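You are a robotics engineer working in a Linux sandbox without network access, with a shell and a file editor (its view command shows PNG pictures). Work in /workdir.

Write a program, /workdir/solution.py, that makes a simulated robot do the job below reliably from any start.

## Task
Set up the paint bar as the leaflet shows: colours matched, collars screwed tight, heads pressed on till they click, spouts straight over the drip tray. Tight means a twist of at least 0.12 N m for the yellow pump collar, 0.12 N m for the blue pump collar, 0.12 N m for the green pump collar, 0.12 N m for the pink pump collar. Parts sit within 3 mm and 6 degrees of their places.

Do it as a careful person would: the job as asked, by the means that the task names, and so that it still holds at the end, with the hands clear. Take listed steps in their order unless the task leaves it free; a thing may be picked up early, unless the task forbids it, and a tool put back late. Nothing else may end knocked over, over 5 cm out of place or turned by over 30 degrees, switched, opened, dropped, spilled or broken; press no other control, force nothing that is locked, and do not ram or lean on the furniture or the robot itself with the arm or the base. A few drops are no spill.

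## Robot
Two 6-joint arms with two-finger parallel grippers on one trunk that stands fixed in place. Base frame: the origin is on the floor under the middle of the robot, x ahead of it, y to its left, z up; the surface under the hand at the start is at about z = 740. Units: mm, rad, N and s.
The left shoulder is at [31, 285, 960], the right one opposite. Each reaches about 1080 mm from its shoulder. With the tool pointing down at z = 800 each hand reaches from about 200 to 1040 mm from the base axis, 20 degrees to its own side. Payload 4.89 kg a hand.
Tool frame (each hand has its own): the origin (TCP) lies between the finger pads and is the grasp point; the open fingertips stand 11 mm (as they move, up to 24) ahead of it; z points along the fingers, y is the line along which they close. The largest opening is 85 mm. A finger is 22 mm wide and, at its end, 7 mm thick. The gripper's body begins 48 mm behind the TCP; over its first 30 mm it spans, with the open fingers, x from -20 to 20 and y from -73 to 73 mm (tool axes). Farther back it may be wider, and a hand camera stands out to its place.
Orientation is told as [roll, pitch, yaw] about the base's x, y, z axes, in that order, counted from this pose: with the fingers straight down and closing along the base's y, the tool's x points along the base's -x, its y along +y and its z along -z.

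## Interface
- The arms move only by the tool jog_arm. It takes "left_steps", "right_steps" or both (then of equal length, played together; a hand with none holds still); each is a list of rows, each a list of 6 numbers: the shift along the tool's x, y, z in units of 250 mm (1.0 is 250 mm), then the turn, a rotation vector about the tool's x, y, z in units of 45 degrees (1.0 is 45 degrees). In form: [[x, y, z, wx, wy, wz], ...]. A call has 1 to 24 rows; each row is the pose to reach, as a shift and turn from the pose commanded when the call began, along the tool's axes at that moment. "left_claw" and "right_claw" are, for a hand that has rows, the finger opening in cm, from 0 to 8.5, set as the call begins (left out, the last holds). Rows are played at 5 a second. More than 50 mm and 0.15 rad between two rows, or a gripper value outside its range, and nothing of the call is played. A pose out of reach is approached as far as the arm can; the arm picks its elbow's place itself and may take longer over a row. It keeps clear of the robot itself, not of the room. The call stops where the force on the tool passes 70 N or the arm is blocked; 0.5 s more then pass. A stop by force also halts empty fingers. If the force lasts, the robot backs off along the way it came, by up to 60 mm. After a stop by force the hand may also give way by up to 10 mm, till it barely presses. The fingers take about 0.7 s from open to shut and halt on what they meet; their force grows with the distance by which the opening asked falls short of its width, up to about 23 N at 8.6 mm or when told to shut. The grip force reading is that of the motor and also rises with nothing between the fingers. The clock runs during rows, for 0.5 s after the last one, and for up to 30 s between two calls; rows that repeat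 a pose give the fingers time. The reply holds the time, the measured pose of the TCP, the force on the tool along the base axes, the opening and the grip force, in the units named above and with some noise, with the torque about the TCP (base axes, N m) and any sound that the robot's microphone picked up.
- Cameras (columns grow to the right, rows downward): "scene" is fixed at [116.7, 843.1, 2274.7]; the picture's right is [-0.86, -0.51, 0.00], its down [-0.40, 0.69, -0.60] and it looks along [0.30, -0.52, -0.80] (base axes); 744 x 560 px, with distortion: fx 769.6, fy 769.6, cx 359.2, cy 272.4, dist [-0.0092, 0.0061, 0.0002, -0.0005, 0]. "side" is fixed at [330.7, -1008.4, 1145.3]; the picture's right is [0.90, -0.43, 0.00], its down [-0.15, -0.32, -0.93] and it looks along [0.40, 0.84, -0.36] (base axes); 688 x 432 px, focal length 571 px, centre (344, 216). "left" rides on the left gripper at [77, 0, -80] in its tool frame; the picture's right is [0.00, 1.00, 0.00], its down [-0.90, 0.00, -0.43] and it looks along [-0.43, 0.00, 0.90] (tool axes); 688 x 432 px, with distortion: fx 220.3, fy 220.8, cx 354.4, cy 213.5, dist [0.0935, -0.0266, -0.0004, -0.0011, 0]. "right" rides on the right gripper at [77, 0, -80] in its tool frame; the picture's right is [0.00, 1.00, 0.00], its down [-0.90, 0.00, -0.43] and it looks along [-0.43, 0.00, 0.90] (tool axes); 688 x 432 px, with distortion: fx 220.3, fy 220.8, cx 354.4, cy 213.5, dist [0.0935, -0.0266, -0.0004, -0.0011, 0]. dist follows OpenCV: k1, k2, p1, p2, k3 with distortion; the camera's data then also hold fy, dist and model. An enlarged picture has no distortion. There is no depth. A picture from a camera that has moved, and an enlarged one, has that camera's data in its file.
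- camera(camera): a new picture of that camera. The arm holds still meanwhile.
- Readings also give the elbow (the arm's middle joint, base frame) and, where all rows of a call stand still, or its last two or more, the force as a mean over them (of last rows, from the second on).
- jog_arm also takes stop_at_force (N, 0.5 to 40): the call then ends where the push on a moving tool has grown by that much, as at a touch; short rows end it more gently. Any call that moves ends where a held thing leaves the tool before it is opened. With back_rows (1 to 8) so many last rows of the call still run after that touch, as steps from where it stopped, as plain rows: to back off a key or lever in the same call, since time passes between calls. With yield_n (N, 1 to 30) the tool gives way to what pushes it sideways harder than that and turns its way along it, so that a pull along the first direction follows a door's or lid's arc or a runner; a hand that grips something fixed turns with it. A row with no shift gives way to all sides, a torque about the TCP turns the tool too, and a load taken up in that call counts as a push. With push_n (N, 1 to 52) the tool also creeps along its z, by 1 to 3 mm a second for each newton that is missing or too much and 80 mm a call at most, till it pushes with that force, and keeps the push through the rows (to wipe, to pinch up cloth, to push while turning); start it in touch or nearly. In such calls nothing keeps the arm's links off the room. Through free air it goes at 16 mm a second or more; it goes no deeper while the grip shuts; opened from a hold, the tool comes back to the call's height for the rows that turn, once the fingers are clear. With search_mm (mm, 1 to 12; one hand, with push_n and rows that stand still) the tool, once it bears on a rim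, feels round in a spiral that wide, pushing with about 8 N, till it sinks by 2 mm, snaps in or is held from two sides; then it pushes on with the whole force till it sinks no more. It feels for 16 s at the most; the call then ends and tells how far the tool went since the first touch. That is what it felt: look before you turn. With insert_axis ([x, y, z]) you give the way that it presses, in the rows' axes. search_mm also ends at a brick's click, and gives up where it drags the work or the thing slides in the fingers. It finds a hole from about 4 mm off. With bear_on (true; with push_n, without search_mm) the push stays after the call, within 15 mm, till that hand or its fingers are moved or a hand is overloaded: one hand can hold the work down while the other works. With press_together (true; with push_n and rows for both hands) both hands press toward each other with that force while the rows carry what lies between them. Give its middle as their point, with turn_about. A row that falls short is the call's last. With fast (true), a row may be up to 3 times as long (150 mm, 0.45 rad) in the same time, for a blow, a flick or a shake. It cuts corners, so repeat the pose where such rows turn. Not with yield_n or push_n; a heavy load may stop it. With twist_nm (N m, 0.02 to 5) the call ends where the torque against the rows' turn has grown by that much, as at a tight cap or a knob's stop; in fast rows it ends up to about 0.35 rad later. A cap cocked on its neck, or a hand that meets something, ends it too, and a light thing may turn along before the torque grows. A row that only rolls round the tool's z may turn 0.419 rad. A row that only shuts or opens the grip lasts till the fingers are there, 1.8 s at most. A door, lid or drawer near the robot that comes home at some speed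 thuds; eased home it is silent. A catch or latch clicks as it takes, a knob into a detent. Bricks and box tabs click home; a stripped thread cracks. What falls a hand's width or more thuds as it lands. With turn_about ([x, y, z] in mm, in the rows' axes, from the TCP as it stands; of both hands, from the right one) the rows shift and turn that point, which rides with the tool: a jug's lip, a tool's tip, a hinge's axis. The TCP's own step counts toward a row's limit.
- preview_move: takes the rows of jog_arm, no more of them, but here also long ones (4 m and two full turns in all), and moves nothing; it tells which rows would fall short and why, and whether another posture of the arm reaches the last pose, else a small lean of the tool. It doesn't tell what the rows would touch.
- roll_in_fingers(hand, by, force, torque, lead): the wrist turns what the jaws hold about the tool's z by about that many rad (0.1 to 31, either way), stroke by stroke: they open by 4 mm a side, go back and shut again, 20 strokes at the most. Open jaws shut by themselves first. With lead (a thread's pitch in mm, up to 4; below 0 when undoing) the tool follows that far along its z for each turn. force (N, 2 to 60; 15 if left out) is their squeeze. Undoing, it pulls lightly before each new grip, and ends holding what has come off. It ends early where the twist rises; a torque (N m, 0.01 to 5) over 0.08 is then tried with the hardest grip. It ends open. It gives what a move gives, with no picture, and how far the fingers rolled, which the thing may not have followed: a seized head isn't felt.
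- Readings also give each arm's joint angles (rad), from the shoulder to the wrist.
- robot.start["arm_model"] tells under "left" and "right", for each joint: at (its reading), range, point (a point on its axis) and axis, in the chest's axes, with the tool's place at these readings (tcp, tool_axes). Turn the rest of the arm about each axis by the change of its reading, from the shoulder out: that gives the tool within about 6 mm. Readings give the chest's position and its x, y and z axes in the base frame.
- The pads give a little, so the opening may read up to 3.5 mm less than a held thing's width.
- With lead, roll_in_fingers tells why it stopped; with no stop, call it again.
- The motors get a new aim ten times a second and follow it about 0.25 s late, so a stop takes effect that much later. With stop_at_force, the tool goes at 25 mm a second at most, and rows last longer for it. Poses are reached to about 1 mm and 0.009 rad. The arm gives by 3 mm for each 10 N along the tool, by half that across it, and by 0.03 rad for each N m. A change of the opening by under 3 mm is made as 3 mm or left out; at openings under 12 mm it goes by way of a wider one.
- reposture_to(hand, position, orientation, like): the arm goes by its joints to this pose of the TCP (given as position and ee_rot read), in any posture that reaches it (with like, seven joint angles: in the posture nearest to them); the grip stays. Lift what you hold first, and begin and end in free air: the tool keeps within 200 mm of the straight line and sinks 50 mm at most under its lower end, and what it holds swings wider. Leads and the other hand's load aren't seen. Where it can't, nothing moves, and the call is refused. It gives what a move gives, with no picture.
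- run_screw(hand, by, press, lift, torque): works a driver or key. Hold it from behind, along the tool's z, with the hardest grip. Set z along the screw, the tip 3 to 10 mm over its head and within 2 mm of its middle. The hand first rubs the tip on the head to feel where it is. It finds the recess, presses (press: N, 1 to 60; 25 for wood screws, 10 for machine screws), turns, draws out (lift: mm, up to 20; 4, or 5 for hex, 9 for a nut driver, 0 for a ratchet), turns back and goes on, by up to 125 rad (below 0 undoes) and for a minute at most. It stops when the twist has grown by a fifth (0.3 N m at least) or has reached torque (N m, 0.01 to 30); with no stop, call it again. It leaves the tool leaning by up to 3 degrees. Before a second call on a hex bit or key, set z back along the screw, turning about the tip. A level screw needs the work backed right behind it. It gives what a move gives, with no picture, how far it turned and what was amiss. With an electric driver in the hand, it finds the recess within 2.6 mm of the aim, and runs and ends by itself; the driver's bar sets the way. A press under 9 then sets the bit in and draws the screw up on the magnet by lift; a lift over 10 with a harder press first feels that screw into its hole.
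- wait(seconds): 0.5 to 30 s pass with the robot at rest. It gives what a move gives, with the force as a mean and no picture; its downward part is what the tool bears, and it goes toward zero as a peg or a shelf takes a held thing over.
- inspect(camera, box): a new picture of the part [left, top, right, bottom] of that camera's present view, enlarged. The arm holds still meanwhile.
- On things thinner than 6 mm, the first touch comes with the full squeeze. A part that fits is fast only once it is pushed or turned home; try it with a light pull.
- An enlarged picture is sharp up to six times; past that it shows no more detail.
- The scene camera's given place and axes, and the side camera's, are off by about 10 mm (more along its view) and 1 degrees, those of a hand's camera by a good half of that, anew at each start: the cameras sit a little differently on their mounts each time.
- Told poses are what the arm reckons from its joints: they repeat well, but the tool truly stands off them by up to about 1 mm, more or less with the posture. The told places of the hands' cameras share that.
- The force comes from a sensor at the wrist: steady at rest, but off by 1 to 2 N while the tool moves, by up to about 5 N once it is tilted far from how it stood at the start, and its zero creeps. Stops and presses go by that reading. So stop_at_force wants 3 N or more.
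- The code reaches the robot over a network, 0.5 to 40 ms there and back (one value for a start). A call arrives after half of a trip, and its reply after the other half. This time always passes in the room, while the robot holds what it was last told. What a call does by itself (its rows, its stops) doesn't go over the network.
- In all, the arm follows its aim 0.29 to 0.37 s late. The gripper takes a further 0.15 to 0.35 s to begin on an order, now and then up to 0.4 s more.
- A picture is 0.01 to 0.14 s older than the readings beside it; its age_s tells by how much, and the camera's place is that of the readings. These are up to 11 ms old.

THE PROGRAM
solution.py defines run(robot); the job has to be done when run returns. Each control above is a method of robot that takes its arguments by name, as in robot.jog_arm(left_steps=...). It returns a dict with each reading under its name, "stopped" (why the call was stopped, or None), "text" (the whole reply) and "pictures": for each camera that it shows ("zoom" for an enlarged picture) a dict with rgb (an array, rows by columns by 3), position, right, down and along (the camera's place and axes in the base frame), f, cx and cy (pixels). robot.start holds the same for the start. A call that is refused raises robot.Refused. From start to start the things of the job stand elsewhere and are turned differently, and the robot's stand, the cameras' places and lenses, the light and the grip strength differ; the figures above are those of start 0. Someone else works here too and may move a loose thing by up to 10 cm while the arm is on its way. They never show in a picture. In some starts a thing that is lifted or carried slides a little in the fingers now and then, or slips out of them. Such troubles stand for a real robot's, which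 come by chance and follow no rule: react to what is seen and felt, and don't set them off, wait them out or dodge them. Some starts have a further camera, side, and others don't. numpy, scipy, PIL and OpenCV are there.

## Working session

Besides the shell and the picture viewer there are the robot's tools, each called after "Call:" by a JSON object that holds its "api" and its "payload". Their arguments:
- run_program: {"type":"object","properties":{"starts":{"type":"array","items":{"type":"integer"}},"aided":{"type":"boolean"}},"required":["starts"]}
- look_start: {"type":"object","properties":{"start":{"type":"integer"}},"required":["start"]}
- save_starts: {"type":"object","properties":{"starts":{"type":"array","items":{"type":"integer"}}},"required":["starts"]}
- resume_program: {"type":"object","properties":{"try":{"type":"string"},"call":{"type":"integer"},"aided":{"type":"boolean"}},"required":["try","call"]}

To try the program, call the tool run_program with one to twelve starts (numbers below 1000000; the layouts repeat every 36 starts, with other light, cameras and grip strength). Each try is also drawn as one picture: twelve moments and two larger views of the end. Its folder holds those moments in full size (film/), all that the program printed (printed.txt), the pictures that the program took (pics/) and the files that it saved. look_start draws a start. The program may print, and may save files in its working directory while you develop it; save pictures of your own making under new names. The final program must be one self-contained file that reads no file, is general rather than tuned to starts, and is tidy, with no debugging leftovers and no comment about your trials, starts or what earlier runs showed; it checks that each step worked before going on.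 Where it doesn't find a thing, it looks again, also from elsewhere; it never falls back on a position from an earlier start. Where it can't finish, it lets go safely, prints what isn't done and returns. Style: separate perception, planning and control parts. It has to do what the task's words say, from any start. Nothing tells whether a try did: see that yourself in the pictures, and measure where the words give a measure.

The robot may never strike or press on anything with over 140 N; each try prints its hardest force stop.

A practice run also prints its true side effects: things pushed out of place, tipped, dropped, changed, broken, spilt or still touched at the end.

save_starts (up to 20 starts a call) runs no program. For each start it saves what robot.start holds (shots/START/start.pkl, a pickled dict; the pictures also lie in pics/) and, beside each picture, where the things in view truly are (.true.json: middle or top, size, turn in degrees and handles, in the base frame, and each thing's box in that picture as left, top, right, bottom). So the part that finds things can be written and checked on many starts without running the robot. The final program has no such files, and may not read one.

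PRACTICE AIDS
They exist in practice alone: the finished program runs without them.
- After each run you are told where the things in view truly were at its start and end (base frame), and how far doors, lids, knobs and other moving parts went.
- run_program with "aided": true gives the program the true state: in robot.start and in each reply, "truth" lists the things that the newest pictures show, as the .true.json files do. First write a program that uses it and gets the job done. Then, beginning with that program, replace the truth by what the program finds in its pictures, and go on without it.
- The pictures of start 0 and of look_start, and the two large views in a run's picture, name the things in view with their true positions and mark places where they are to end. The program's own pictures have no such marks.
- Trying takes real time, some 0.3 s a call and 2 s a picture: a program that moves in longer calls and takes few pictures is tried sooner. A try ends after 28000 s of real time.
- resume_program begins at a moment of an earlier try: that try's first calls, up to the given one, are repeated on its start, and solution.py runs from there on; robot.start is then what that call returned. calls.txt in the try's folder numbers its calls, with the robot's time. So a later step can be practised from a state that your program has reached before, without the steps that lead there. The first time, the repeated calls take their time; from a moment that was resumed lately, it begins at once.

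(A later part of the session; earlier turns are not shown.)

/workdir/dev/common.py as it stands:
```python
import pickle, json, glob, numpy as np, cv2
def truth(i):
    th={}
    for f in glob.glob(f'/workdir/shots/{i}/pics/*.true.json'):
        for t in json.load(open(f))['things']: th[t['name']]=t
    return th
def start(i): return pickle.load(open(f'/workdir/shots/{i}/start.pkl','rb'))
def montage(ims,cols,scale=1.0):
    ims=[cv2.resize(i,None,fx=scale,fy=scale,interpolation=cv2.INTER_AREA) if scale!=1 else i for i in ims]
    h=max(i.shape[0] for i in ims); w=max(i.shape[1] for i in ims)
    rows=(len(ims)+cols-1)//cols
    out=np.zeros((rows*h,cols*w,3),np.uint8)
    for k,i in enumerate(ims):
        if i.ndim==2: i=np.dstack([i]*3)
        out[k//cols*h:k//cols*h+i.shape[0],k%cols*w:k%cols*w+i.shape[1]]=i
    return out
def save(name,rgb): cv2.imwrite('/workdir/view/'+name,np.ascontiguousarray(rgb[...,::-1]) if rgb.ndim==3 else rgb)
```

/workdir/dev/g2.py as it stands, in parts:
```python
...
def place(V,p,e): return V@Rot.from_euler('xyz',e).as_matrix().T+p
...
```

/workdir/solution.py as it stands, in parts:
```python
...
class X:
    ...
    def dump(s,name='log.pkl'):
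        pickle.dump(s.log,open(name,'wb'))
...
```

View /workdir/view/maps0.png

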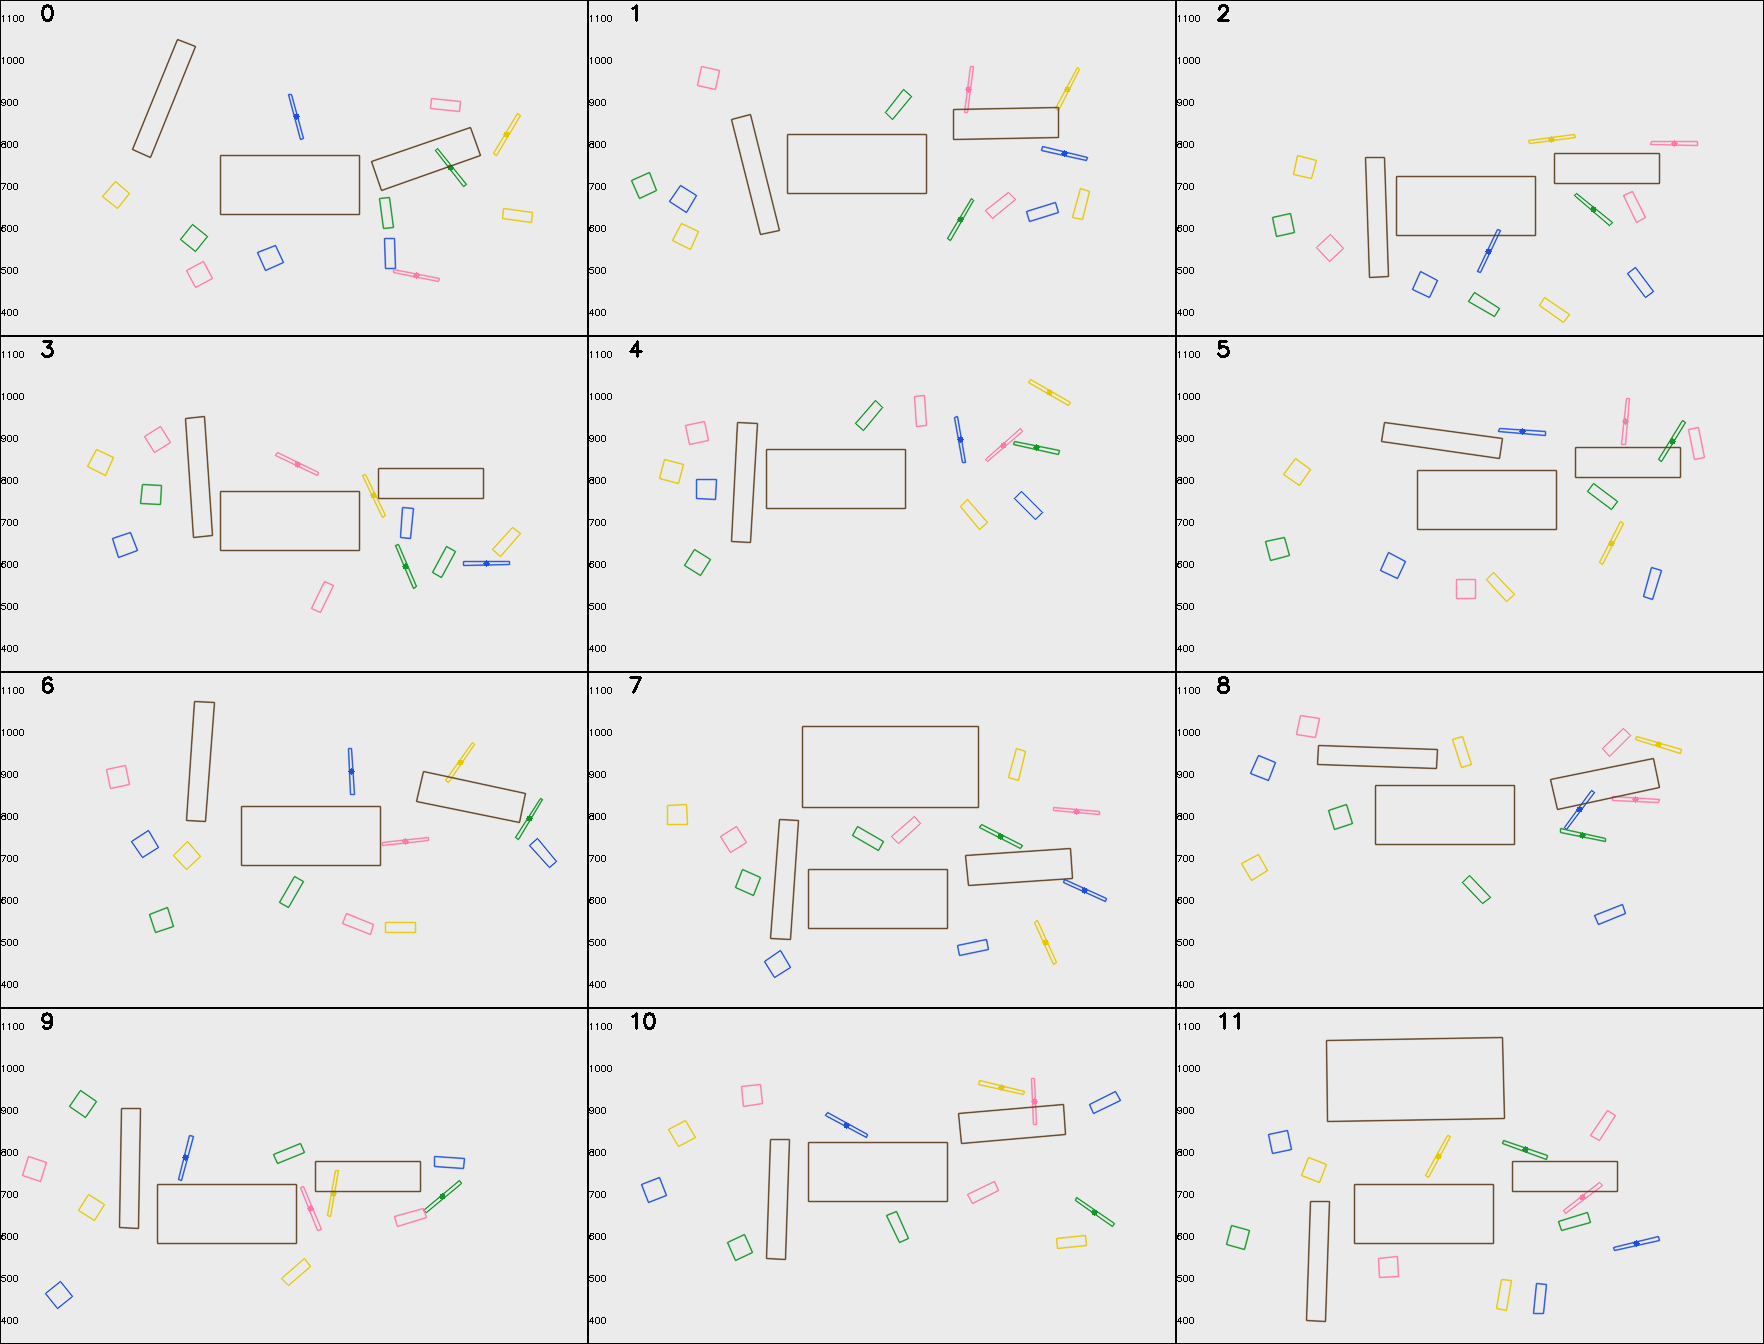

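```bash
cd /workdir/dev && python -c "
from common import *
ims=[]
for i in (1,4,22,31,33,14):
    s=start(i); ims+= [s['pictures']['left']['rgb'],s['pictures']['right']['rgb']]
save('a.png',montage(ims,3,0.9))
"
```

```text
(no output)
```

View /workdir/view/a.png

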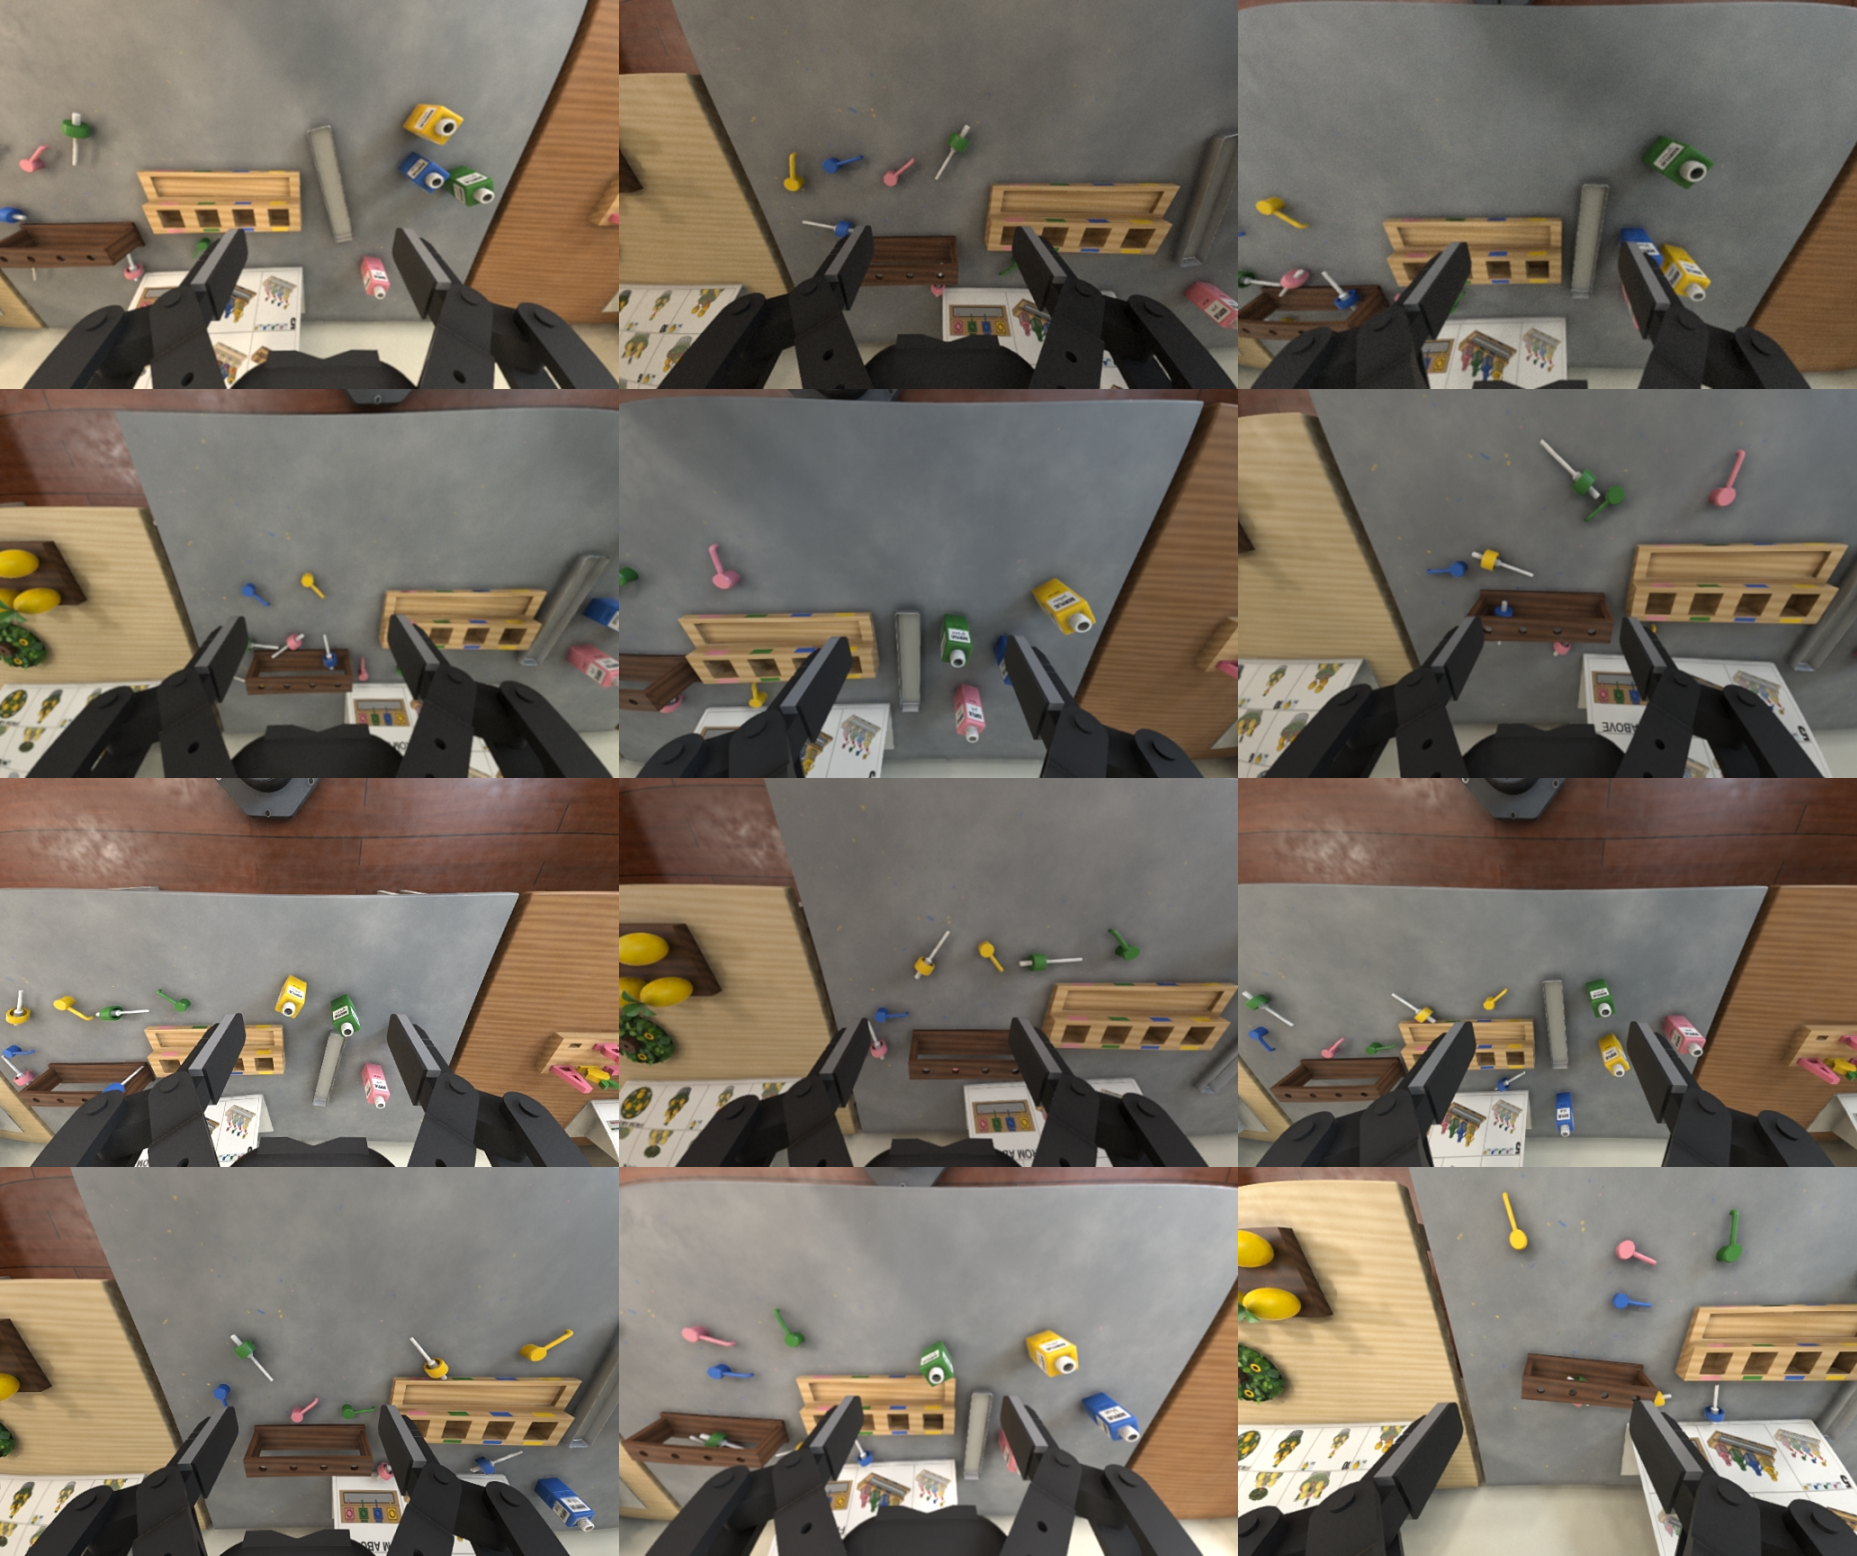

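```bash
cd /workdir/dev && python -c "
from common import *
L=pickle.load(open('../runs/004_start0/log.pkl','rb'))
for k in range(30,39): print(k,L[k]['tag'],L[k]['cam'],L[k]['pic']['rgb'].shape)
s=start(0)
ims=[s['pictures']['side']['rgb']]+[L[k]['pic']['rgb'][:432,:688] for k in (30,31,32,33,34,35,36,37)]
save('a.png',montage(ims,3,0.8))
for i in range(36):
    t=truth(i)
    for n in t:
        if 'leaf' in n or 'card' in n: print(i,t[n]['centre'],t[n]['yaw'],t[n]['size'],t['paint bar stand']['centre'])
"
```

```text
30 grip side (432, 688, 3)
31 grip side (432, 688, 3)
32 grip right (432, 688, 3)
33 grip side (432, 688, 3)
34 grip right (432, 688, 3)
35 grip side (432, 688, 3)
36 grip right (432, 688, 3)
37 grip side (432, 688, 3)
38 grip right (432, 688, 3)
7 [923.0, -70.0, 873.0] -90.0 [420.0, 193.0, 265.0] [609.0, -40.0, 758.0]
11 [979.0, 80.0, 873.0] -89.0 [420.0, 193.0, 265.0] [659.0, 60.0, 758.0]
28 [978.0, -1.0, 873.0] -86.0 [420.0, 193.0, 265.0] [659.0, 60.0, 758.0]
```

View /workdir/view/a.png

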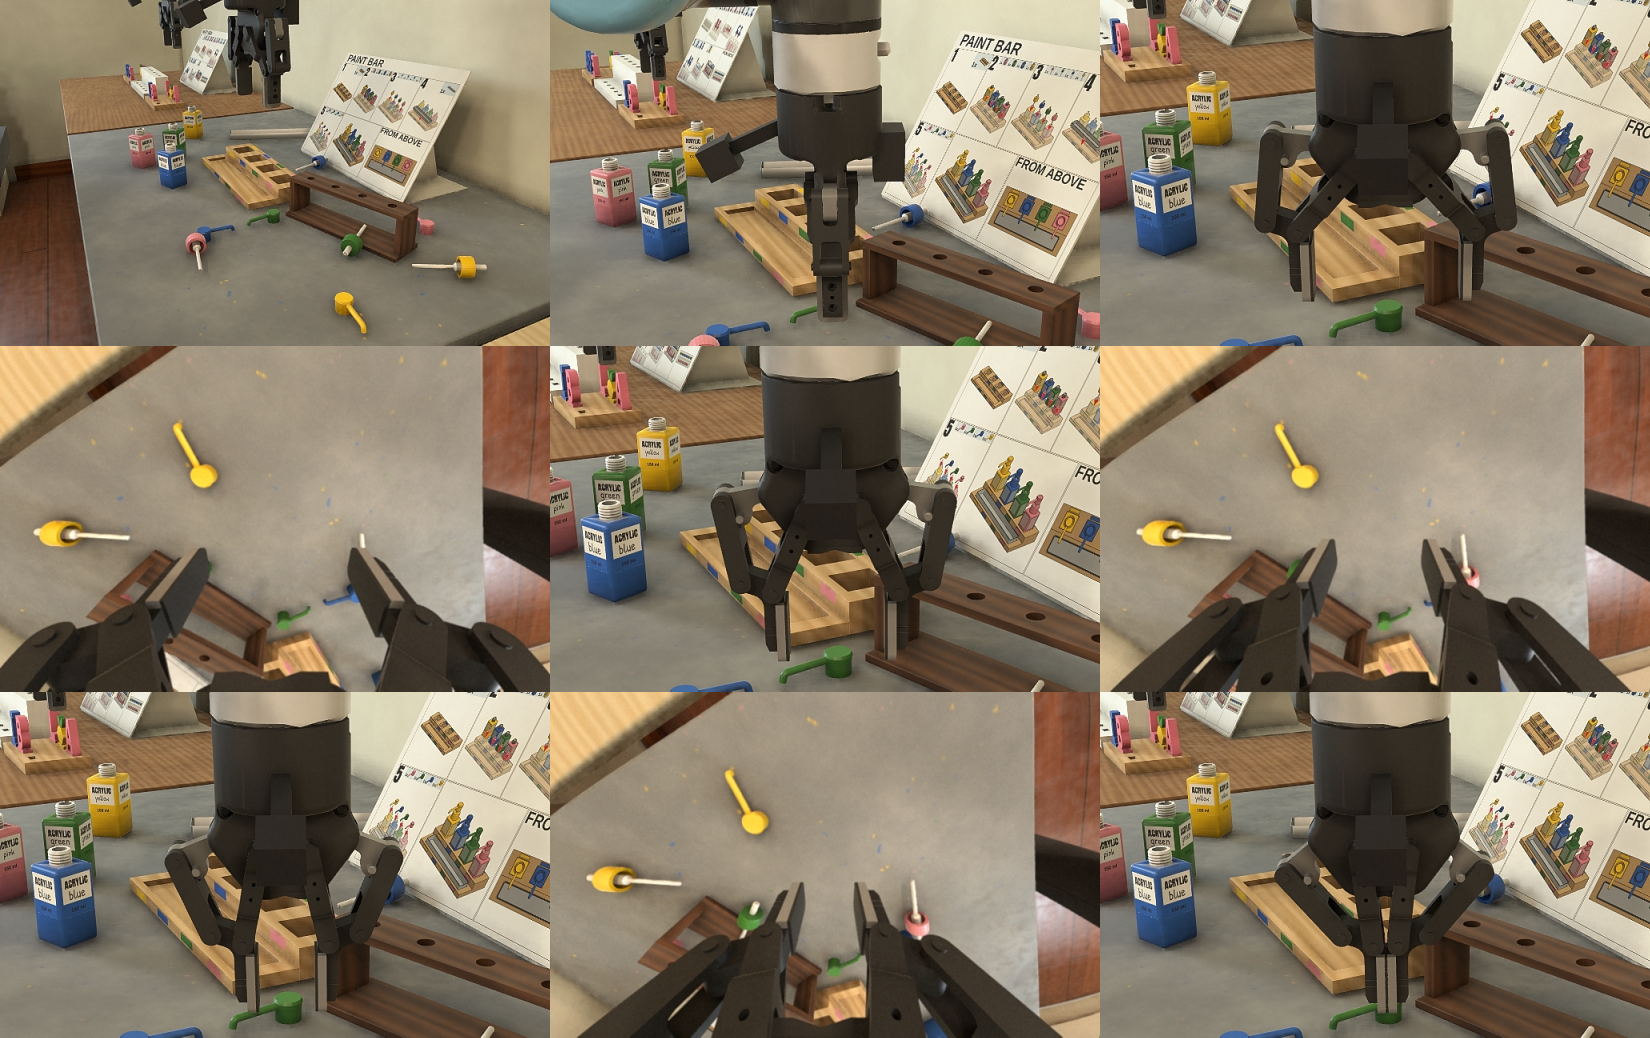

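```bash
mkdir -p /workdir/src && cd /workdir/src && cat > 10_models.py <<'EOF'
"""Sets up the paint bar: bottles, pump collars, drip tray and pump heads, in the leaflet's order.

Parts of this file: shapes, perception, planning, control, and the job that uses them.
Lengths are in mm. A pose is a 4 x 4 matrix, in the base frame unless something else is said.
"""
from collections import namedtuple
from functools import lru_cache
from itertools import product

import cv2
import numpy as np
from numpy.linalg import inv, norm
from scipy.ndimage import gaussian_filter1d
from scipy.optimize import linear_sum_assignment
from scipy.spatial.transform import Rotation

TABLE = 740.0
COLOURS = ("yellow", "blue", "green", "pink")


class Trouble(Exception):
    """A step did not go as it should."""


# ======================================================================================
# Shapes: poses, convex pieces, and the things and the gripper built from them
# ======================================================================================

EYE = np.eye(4)
UP = np.array([0.0, 0.0, 1.0])
DOWNWARD = np.diag([-1.0, 1.0, -1.0, 1.0])


def frame(position=(0, 0, 0), rotvec=(0, 0, 0)):
    """Pose, or stack of poses, from position and rotation vector."""
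    position, rotvec = np.broadcast_arrays(np.asarray(position, float), np.asarray(rotvec, float))
    pose = np.tile(EYE, position.shape[:-1] + (1, 1))
    turned = Rotation.from_rotvec(rotvec.reshape(-1, 3).copy()).as_matrix()
    pose[..., :3, :3] = turned.reshape(position.shape + (3,))
    pose[..., :3, 3] = position
    return pose


def shift(x=0.0, y=0.0, z=0.0):
    return frame(np.stack(np.broadcast_arrays(x, y, z), -1))


def turn(axis, degrees):
    return frame(rotvec=np.radians(degrees)[..., None] * np.eye(3)["xyz".index(axis)])


def twist_of(pose):
    """Position and rotation vector of a pose, as six numbers."""
    return np.r_[pose[:3, 3], Rotation.from_matrix(pose[:3, :3]).as_rotvec()]


def carry(pose, points):
    return points @ pose[..., :3, :3].swapaxes(-1, -2) + pose[..., None, :3, 3]


def unit(vectors):
    return vectors / np.maximum(norm(vectors, axis=-1, keepdims=True), 1e-9)


def angle_between(first, second):
    return np.degrees(np.arccos(np.clip((unit(first) * unit(second)).sum(-1), -1, 1)))


def along(start, end):
    """Pose at start whose z axis points at end and whose x axis stays nearest to x."""
    direction = unit(np.subtract(end, start, dtype=float))
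    axis = np.cross(UP, direction) if abs(direction[2]) < 0.9999 else np.array([1.0, 0, 0])
    return frame(start, unit(axis) * np.radians(angle_between(UP, direction)))


def outline(half_x, half_y, radius, z, x=0.0, y=0.0):
    """Points round a level rectangle with rounded corners."""
    arc = np.linspace(0, np.pi / 2, 13 if radius else 1)
    quarters = [np.c_[x + sx * (half_x - radius) + radius * np.cos(arc + k * np.pi / 2),
                      y + sy * (half_y - radius) + radius * np.sin(arc + k * np.pi / 2),
                      np.full(len(arc), z)]
                for k, (sx, sy) in enumerate(((1, 1), (-1, 1), (-1, -1), (1, -1)))]
    return np.concatenate(quarters)


def lathe(*profile):
    return np.concatenate([outline(radius, radius, radius, z) for radius, z in profile])


def block(xs, ys, zs):
    return np.array(list(product(xs, ys, zs)), float)


FACETS = np.array([(np.cos(a), np.sin(a), 0) for a in np.arange(16) * np.pi / 8]
                  + [(0, 0, 1), (0, 0, -1)])


class Piece:
    """Convex solid: its corners, the planes that bound it and points spread over its skin."""

    def __init__(self, corners, look=None, place=EYE, spacing=5.0):
        reach = (corners @ FACETS.T).max(0)
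        normals = FACETS @ place[:3, :3].T
        self.look = look
        self.corners = carry(place, corners)
        self.planes = np.c_[normals, -reach - normals @ place[:3, 3]]
        low, high = corners.min(0), corners.max(0)
        grid = block(*[np.linspace(a, b, int(np.ceil((b - a) / spacing)) + 1)
                       for a, b in zip(low, high)])
        grid = grid[((grid == low) | (grid == high)).any(1)]
        axis = np.c_[np.tile((low + high)[:2] / 2, (len(grid), 1)), grid[:, 2]]
        excess = ((grid - axis) @ FACETS[:16].T / (reach[:16] - axis @ FACETS[:16].T)).max(1)
        self.skin = carry(place, axis + (grid - axis) / np.maximum(excess, 1)[:, None])


def bar(start, end, half_x, half_y, radius=0.0, look=None, spacing=5.0):
    length = norm(np.subtract(end, start))
    corners = np.r_[outline(half_x, half_y, radius, 0), outline(half_x, half_y, radius, length)]
    return Piece(corners, look, along(start, end), spacing)


class Shape:
    """Solid pieces, with the outlines and flat rims that show in a picture."""

    def __init__(self, solids, outlines=None, rims=()):
        self.solids = solids
        self.outlines = solids if outlines is None else outlines
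        self.rims = rims
        self.planes = np.array([piece.planes for piece in solids])
        self.skin = np.concatenate([piece.skin for piece in solids])
        self.low, self.high = self.skin.min(0), self.skin.max(0)
        self.box = block(*zip(self.low, self.high))


POCKET_X, POCKET_YS, POCKET_FLOOR = 32.0, (-117.0, -39.0, 39.0, 117.0), 8.0
RECESS_X, RECESS_FLOOR = -36.1, 8.0
COLLAR_SEAT, THREAD_START, THREAD_LEAD = 95.0, 102.0, 3.0
HEAD_SEAT, HEAD_HEIGHT, STEM_TOP = 18.5, 20.5, 30.0

STAND = Shape(
    [Piece(block((-2, 70), (-165, 165), (0, 36)), "wood", spacing=12),
     Piece(block((-70, -2), (-165, 165), (0, 16)), "wood", spacing=12)],
    rims=[outline(23.6, 23.6, 0, 36, POCKET_X, y) for y in POCKET_YS]
    + [outline(24.1, 143.3, 0, 16, RECESS_X)])
LABELS = [[block((59, 70), (y - 18, y + 18), (36,)), block((-2,), (y - 18, y + 18), (18, 34)),
           block((-70,), (y - 18, y + 18), (1, 15))] for y in POCKET_YS]
HOLDER = Shape(
    [Piece(block((-36, 36), (-125, 125), (0, 8)), "dark", spacing=12),
     Piece(block((-24, 24), (-125, 125), (72, 80)), "dark", spacing=12),
     Piece(block((-24, 24), (-122, -113.5), (8, 72)), "dark", spacing=12),
     Piece(block((-24, 24), (113.5, 122), (8, 72)), "dark", spacing=12)])
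LEAFLET_FACE = bar((-95, 0, 1), (29, 0, 264), 2, 210, look="white", spacing=30)
LEAFLET = Shape([LEAFLET_FACE, Piece(block((-20, 97), (-190, 190), (0, 150)), spacing=60)],
                [LEAFLET_FACE])
BOTTLE = Shape(
    [Piece(np.concatenate([outline(19 + 4 * np.cos(a), 19 + 4 * np.cos(a), 4 * np.cos(a), z)
                           for a in (0, 0.5, 1.0, 1.5)
                           for z in (4 - 4 * np.sin(a), 80 + 4 * np.sin(a))]), "paint", spacing=8),
     Piece(lathe((12, 84), (12, 97.5), (10.9, 99)), "white")],
    rims=[lathe((7.8, 99))])
PUMP = Shape(
    [Piece(lathe((16.5, -10), (16.5, 8.8), (15.3, 10)), "paint"),
     Piece(lathe((2, -80), (2.8, -79.2), (2.8, -18)), "white", spacing=4),
     Piece(lathe((4.5, 10), (4.5, 29), (3.5, STEM_TOP)), "white"),
     Piece(lathe((3.3, -18), (6.5, -15), (6.5, -10)), "white")])
HEAD = Shape(
    [Piece(lathe((12, 0), (12.7, 16), (12.7, 18), (11, HEAD_HEIGHT)), "paint"),
     bar((11, 0, 15), (56, 0, 14), 3.4, 3.4, 3.4, "paint"),
     bar((56, 0, 4.6), (54, 0, 15), 3.1, 3.1, 3.1, "paint")])
TRAY = Shape(
    [Piece(block(xs, ys, zs), spacing=10) for xs, ys, zs in (
        ((-23, -22), (-140, 140), (0, 20)), ((22, 23), (-140, 140), (0, 20)),
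        ((-21, 21), (-142, -141), (0, 20)), ((-21, 21), (141, 142), (0, 20)),
        ((-21, 21), (-140, 140), (0, 1)))],
    [Piece(np.r_[outline(23, 142, 4.7, 20), outline(22, 141, 4.7, 1)], spacing=20)],
    [outline(23, 142, 4.7, 20)])
SHAPES = {"stand": STAND, "holder": HOLDER, "leaflet": LEAFLET, "bottle": BOTTLE,
          "pump": PUMP, "head": HEAD, "tray": TRAY}


def tip_ahead(gap):
    """How far the fingertips stand ahead of the TCP at this opening."""
    return np.sqrt(57.15 ** 2 - (gap / 2 - 5) ** 2) - 32.5


@lru_cache(maxsize=None)
def gripper(gap):
    """The gripper in its tool frame; its outlines are the pieces that its own camera sees."""
    half, tip, seen = gap / 2, tip_ahead(gap), []
    for s in (1, -1):
        knuckle = (0, s * (54 + gap * 0.11), -80 - gap * 0.1)
        seen += [Piece(block((-11, 11), (s * half, s * (half + 7)), (tip - 37.5, tip))),
                 Piece(block((-9, 9), (s * (half + 7), s * (half + 14)), (tip - 44, tip - 6)), spacing=7),
                 bar((0, s * (half + 4), tip - 47), (0, s * (half + 31), tip - 50), 13.5, 8, spacing=10),
                 bar((0, s * (half + 24), tip - 48), knuckle, 13.5, 8, spacing=12),
                 bar((0, s * (half + 7), tip - 42), (0, s * 13, -75), 19.5, 6, spacing=13)]
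    seen.append(Piece(block((-20, 20), (-30, 30), (-85, -50)), spacing=15))
    unseen = [Piece(lathe((39, -80), (39, -150)), spacing=16),
              Piece(block((60, 100), (-16, 16), (-112, -72)), spacing=11),
              Piece(block((38, 60), (-8, 8), (-122, -95)), spacing=16),
              Piece(block((-52, -28), (-16, 16), (-118, -80)), spacing=13)]
    return Shape(seen + unseen, seen)


class Body:
    """A thing of the room, with the pose at which it was last seen or put."""

    def __init__(self, kind, colour=None, pose=None):
        self.kind, self.colour, self.pose = kind, colour, pose
        self.shape = SHAPES[kind]
        self.name = f"{colour} {kind}" if colour else kind

    def look_of(self, piece):
        return self.colour if piece.look == "paint" else piece.look

    def at(self, pose):
        return Body(self.kind, self.colour, pose)
EOF
cat > 30_planning.py <<'EOF'


# ======================================================================================
# Planning: reach, clearance, grasps and paths
# ======================================================================================

class Arm:
    """Kinematics of one arm in its elbow-up posture, with the sizes of the robot's own model."""

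    ROLL_LIMIT = 2.9
    LINK_RADIUS = 58.0

    def __init__(self, name, start):
        model = start["arm_model"][name]
        chest = np.array(start["chest position"], float)
        points, tcp = np.array(model["point"]) + chest, np.array(model["tcp"]) + chest
        across = np.array(model["axis"][1])
        in_plane = points - np.outer(points @ across, across)
        self.name, self.side, self.base = name, 1 if name == "left" else -1, points[0]
        self.upper, self.fore = norm(in_plane[3] - in_plane[1]), norm(in_plane[4] - in_plane[3])
        self.wrist = norm(in_plane[5] - tcp + (tcp @ across) * across
                          - ((points[5] - tcp) @ np.array(model["axis"][6])) * np.array(model["axis"][6]))
        self.length = abs((tcp - points[5]) @ np.array(model["axis"][6]))
        self.offset = (points[5] - self.base) @ across

    def axes(self, position, pointing):
        """Wrist centre, the normal of the arm's plane, and the tool's -x and y at zero roll."""
        centre = position - self.length * pointing
        out = centre[..., :2] - self.base[:2]
        azimuth = np.arctan2(out[..., 1], out[..., 0]) - np.arcsin(
            np.clip(self.offset / np.maximum(norm(out, axis=-1), 1), -1, 1))
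        across = np.stack([-np.sin(azimuth), np.cos(azimuth), 0 * azimuth], -1)
        forward = unit(np.cross(pointing, across))
        return centre, across, forward, np.cross(forward, pointing)

    def roll(self, tools):
        _, _, forward, sideways = self.axes(tools[..., :3, 3], tools[..., :3, 2])
        x = -tools[..., :3, 0]
        return np.arctan2((x * sideways).sum(-1), (x * forward).sum(-1))

    def tool(self, position, pointing, roll):
        """The tool pose with this TCP, z axis and last joint angle."""
        _, _, forward, sideways = self.axes(position, pointing)
        x = -np.cos(roll)[..., None] * forward - np.sin(roll)[..., None] * sideways
        tools = frame(position)
        tools[..., :3, :3] = np.stack([x, np.cross(pointing, x), pointing], -1)
        return tools

    def spare(self, tools):
        """Reach left over at these tool poses; below zero they cannot be reached."""
        pointing = tools[..., :3, 2]
        centre, across, forward, _ = self.axes(tools[..., :3, 3], pointing)
        span = centre - self.wrist * forward - self.offset * across - self.base
        spare = np.minimum(self.upper + self.fore - 6 - norm(span, axis=-1),
                           (span * np.cross(across, UP)).sum(-1) - 200)
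        fits = (np.abs(self.roll(tools)) < self.ROLL_LIMIT) & (np.abs((pointing * across).sum(-1)) < 0.9)
        return np.where(fits, spare, -100.0)

    def links(self, tools):
        """Centres of balls that cover the wrist and the forearm."""
        pointing = tools[..., :3, 2]
        centre, across, forward, _ = self.axes(tools[..., :3, 3], pointing)
        first = centre - self.wrist * forward
        motor = first - self.offset * across
        span = motor - self.base
        distance = norm(span, axis=-1, keepdims=True)
        ahead = (self.upper ** 2 - self.fore ** 2 + distance ** 2) / (2 * distance)
        elbow = self.base + span / distance * ahead + unit(np.cross(span, across)) * np.sqrt(
            np.maximum(self.upper ** 2 - ahead ** 2, 0))
        balls = [centre + 55 * pointing, centre, (centre + first) / 2, first, (first + motor) / 2]
        return np.stack(balls + [motor + (elbow - motor) * t for t in np.linspace(0, 0.8, 6)], -2)

    def between(self, first, last, step=40.0, turn_step=0.13):
        """Tool poses from first (left out) to last: a straight line, with an even wrist roll."""
        rolls = self.roll(np.array([first, last]))
        swing = np.radians(angle_between(first[:3, 2], last[:3, 2]))
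        count = max(1, int(np.ceil(norm(last[:3, 3] - first[:3, 3]) / step)),
                    int(np.ceil(np.hypot(rolls[1] - rolls[0], swing) / turn_step)))
        while True:
            t = np.linspace(0, 1, count + 1)[:, None]
            tools = self.tool(first[:3, 3] * (1 - t) + last[:3, 3] * t,
                              unit(first[:3, 2] * (1 - t) + last[:3, 2] * t),
                              rolls[0] * (1 - t[:, 0]) + rolls[1] * t[:, 0])
            steps = Rotation.from_matrix((inv(tools[:-1]) @ tools[1:])[:, :3, :3]).magnitude()
            if steps.max() < turn_step * 1.1 or count > 200:
                return tools[1:]
            count += 1 + count // 8

    def within_reach(self, tool, spare=15.0):
        """This tool pose, drawn toward the shoulder as far as needed."""
        inward = unit(np.r_[self.base[:2] - tool[:2, 3], 0])
        options = frame(np.arange(0, 400, 10)[:, None] * inward) @ tool
        return options[np.argmax(self.spare(options) > spare)]


def tool_at(position, yaw=0.0, tilt=0.0):
    """Tool pose with the fingers down, leaned forward by tilt and then turned by yaw (degrees)."""
    return frame(position) @ turn("z", yaw) @ turn("y", -tilt) @ DOWNWARD
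EOF
cat > /tmp/t1.py <<'EOF'
import sys; sys.path.insert(0,'/workdir/dev')
from common import *
exec(open('/workdir/src/10_models.py').read()+open('/workdir/src/30_planning.py').read())
s=start(0)
for h in('left','right'):
    a=Arm(h,s); print(a.base,a.upper,a.fore,a.wrist,a.length,a.offset)
    T=frame(s[h+'_position']); T[:3,:3]=Rotation.from_euler('xyz',s[h+'_ee_rot']).as_matrix(); T=T@DOWNWARD
    print(a.roll(T),a.spare(T),a.links(T).round())
    print(np.abs(a.tool(T[:3,3],T[:3,2],a.roll(T))-T).max())
    print(len(a.between(T,tool_at((800,0,900),120,30))))
print({k:len(v.skin) for k,v in SHAPES.items()},len(gripper(50).skin),tip_ahead(85),tip_ahead(0))
EOF
python /tmp/t1.py
```

```text
[ 59.8 419.8 960. ] 424.9516241994015 392.05368064658467 99.96172345088061 242.06296 -134.00573
0.21487967473542302 227.75192562358893 [[ 598.  165. 1236.]
 [ 598.  165. 1291.]
 [ 549.  176. 1291.]
 [ 500.  187. 1291.]
 [ 515.  252. 1291.]
 [ 529.  317. 1291.]
 [ 469.  331. 1304.]
 [ 409.  344. 1318.]
 [ 349.  357. 1331.]
 [ 289.  370. 1344.]
 [ 229.  383. 1357.]]
2.7755575615628914e-17
19
[  59.8 -420.2  960. ] 424.95618478774526 391.9624154992126 100.07293542658707 242.12728000000004 133.93104000000005
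0.3204673232896681 187.59801498058602 [[ 565. -446. 1218.]
 [ 565. -446. 1273.]
 [ 517. -430. 1273.]
 [ 470. -414. 1273.]
 [ 449. -478. 1273.]
 [ 428. -542. 1273.]
 [ 371. -523. 1291.]
 [ 314. -504. 1309.]
 [ 257. -485. 1327.]
 [ 199. -466. 1345.]
 [ 142. -447. 1363.]]
2.220446049250313e-16
19
{'stand': 1016, 'holder': 668, 'leaflet': 414, 'bottle': 450, 'pump': 436, 'head': 318, 'tray': 768} 1056 10.626239112633044 24.43085718659082
```

```bash
cd /workdir/src && python - <<'EOF'
import re
s=open('30_planning.py').read()
a=s.index('        self.wrist = norm(in_plane[5]'); b=s.index('        self.offset =')
s=s[:a]+'''        self.wrist = norm(np.cross(tcp - points[5], model["axis"][6]))
        self.length = abs((tcp - points[5]) @ model["axis"][6])
'''+s[b:]
open('30_planning.py','w').write(s)
EOF
cat > ../dev/collect.py <<'EOF'


import pickle, time
class H0:
    def __init__(s,robot,name):
        s.robot,s.name=robot,name; s.arm=Arm(name,robot.start); s.reply=robot.start; s.aim=s.tool
    @property
    def tool(s):
        T=frame(s.reply[s.name+'_position']); T[:3,:3]=Rotation.from_euler('xyz',s.reply[s.name+'_ee_rot']).as_matrix(); return T@DOWNWARD
    def go(s,T):
        tools=list(s.arm.between(s.aim,T,48,0.135))
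        while tools:
            part,tools=tools[:20],tools[20:]
            if not tools: part.append(part[-1])
            rows=[(twist_of(inv(s.aim)@t)/np.repeat([250,np.pi/4],3)).tolist() for t in part]
            s.reply=s.robot.jog_arm(**{s.name+'_steps':rows}); s.aim=part[-1]
        e=twist_of(inv(s.aim)@s.tool)
        if norm(e[:3])>1.5 or norm(e[3:])>.012 or s.reply['stopped']: print('off',s.name,T[:3,3].round(),e.round(3),s.reply['stopped'])
def run(robot):
    t0=time.time()
    S=[t for t in robot.start['truth'] if 'paint bar stand' in t['name']][0]['centre']
    log=[]; hands={n:H0(robot,n) for n in('left','right')}
    for n,h in hands.items(): log.append(dict(hand=n,pic=robot.start['pictures'][n],tool=h.tool,truth=robot.start['truth']))
    hands['right'].go(tool_at((400,-560,1100),-30))
    for n,h in hands.items():
        s=h.arm.side
        for p,yaw,tilt in [((520,s*380,1100),0,8),((S[0]-110,S[1]+s*40,1040),0,0),((S[0]+10,S[1]+s*60,1020),-s*90,0),((S[0]+130,s*470,1000),-s*120,-8),
                           ((S[0]+70,S[1]+s*230,1010),s*70,0),((S[0]-40,s*440,980),0,18)]:
            h.go(h.arm.within_reach(tool_at(p,yaw,tilt)))
            r=robot.camera(camera=n)
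            log.append(dict(hand=n,pic=r['pictures'][n],tool=h.tool,truth=r['truth']))
        if s>0: h.go(tool_at((400,560,1100),30))
    pickle.dump(log,open('log.pkl','wb'))
    print('wall',round(t0)%10000,round(time.time()-t0),'sim',h.reply['time'],list(r))
EOF
cat 10_models.py 30_planning.py ../dev/collect.py > ../solution.py
```

```text
(no output)
```

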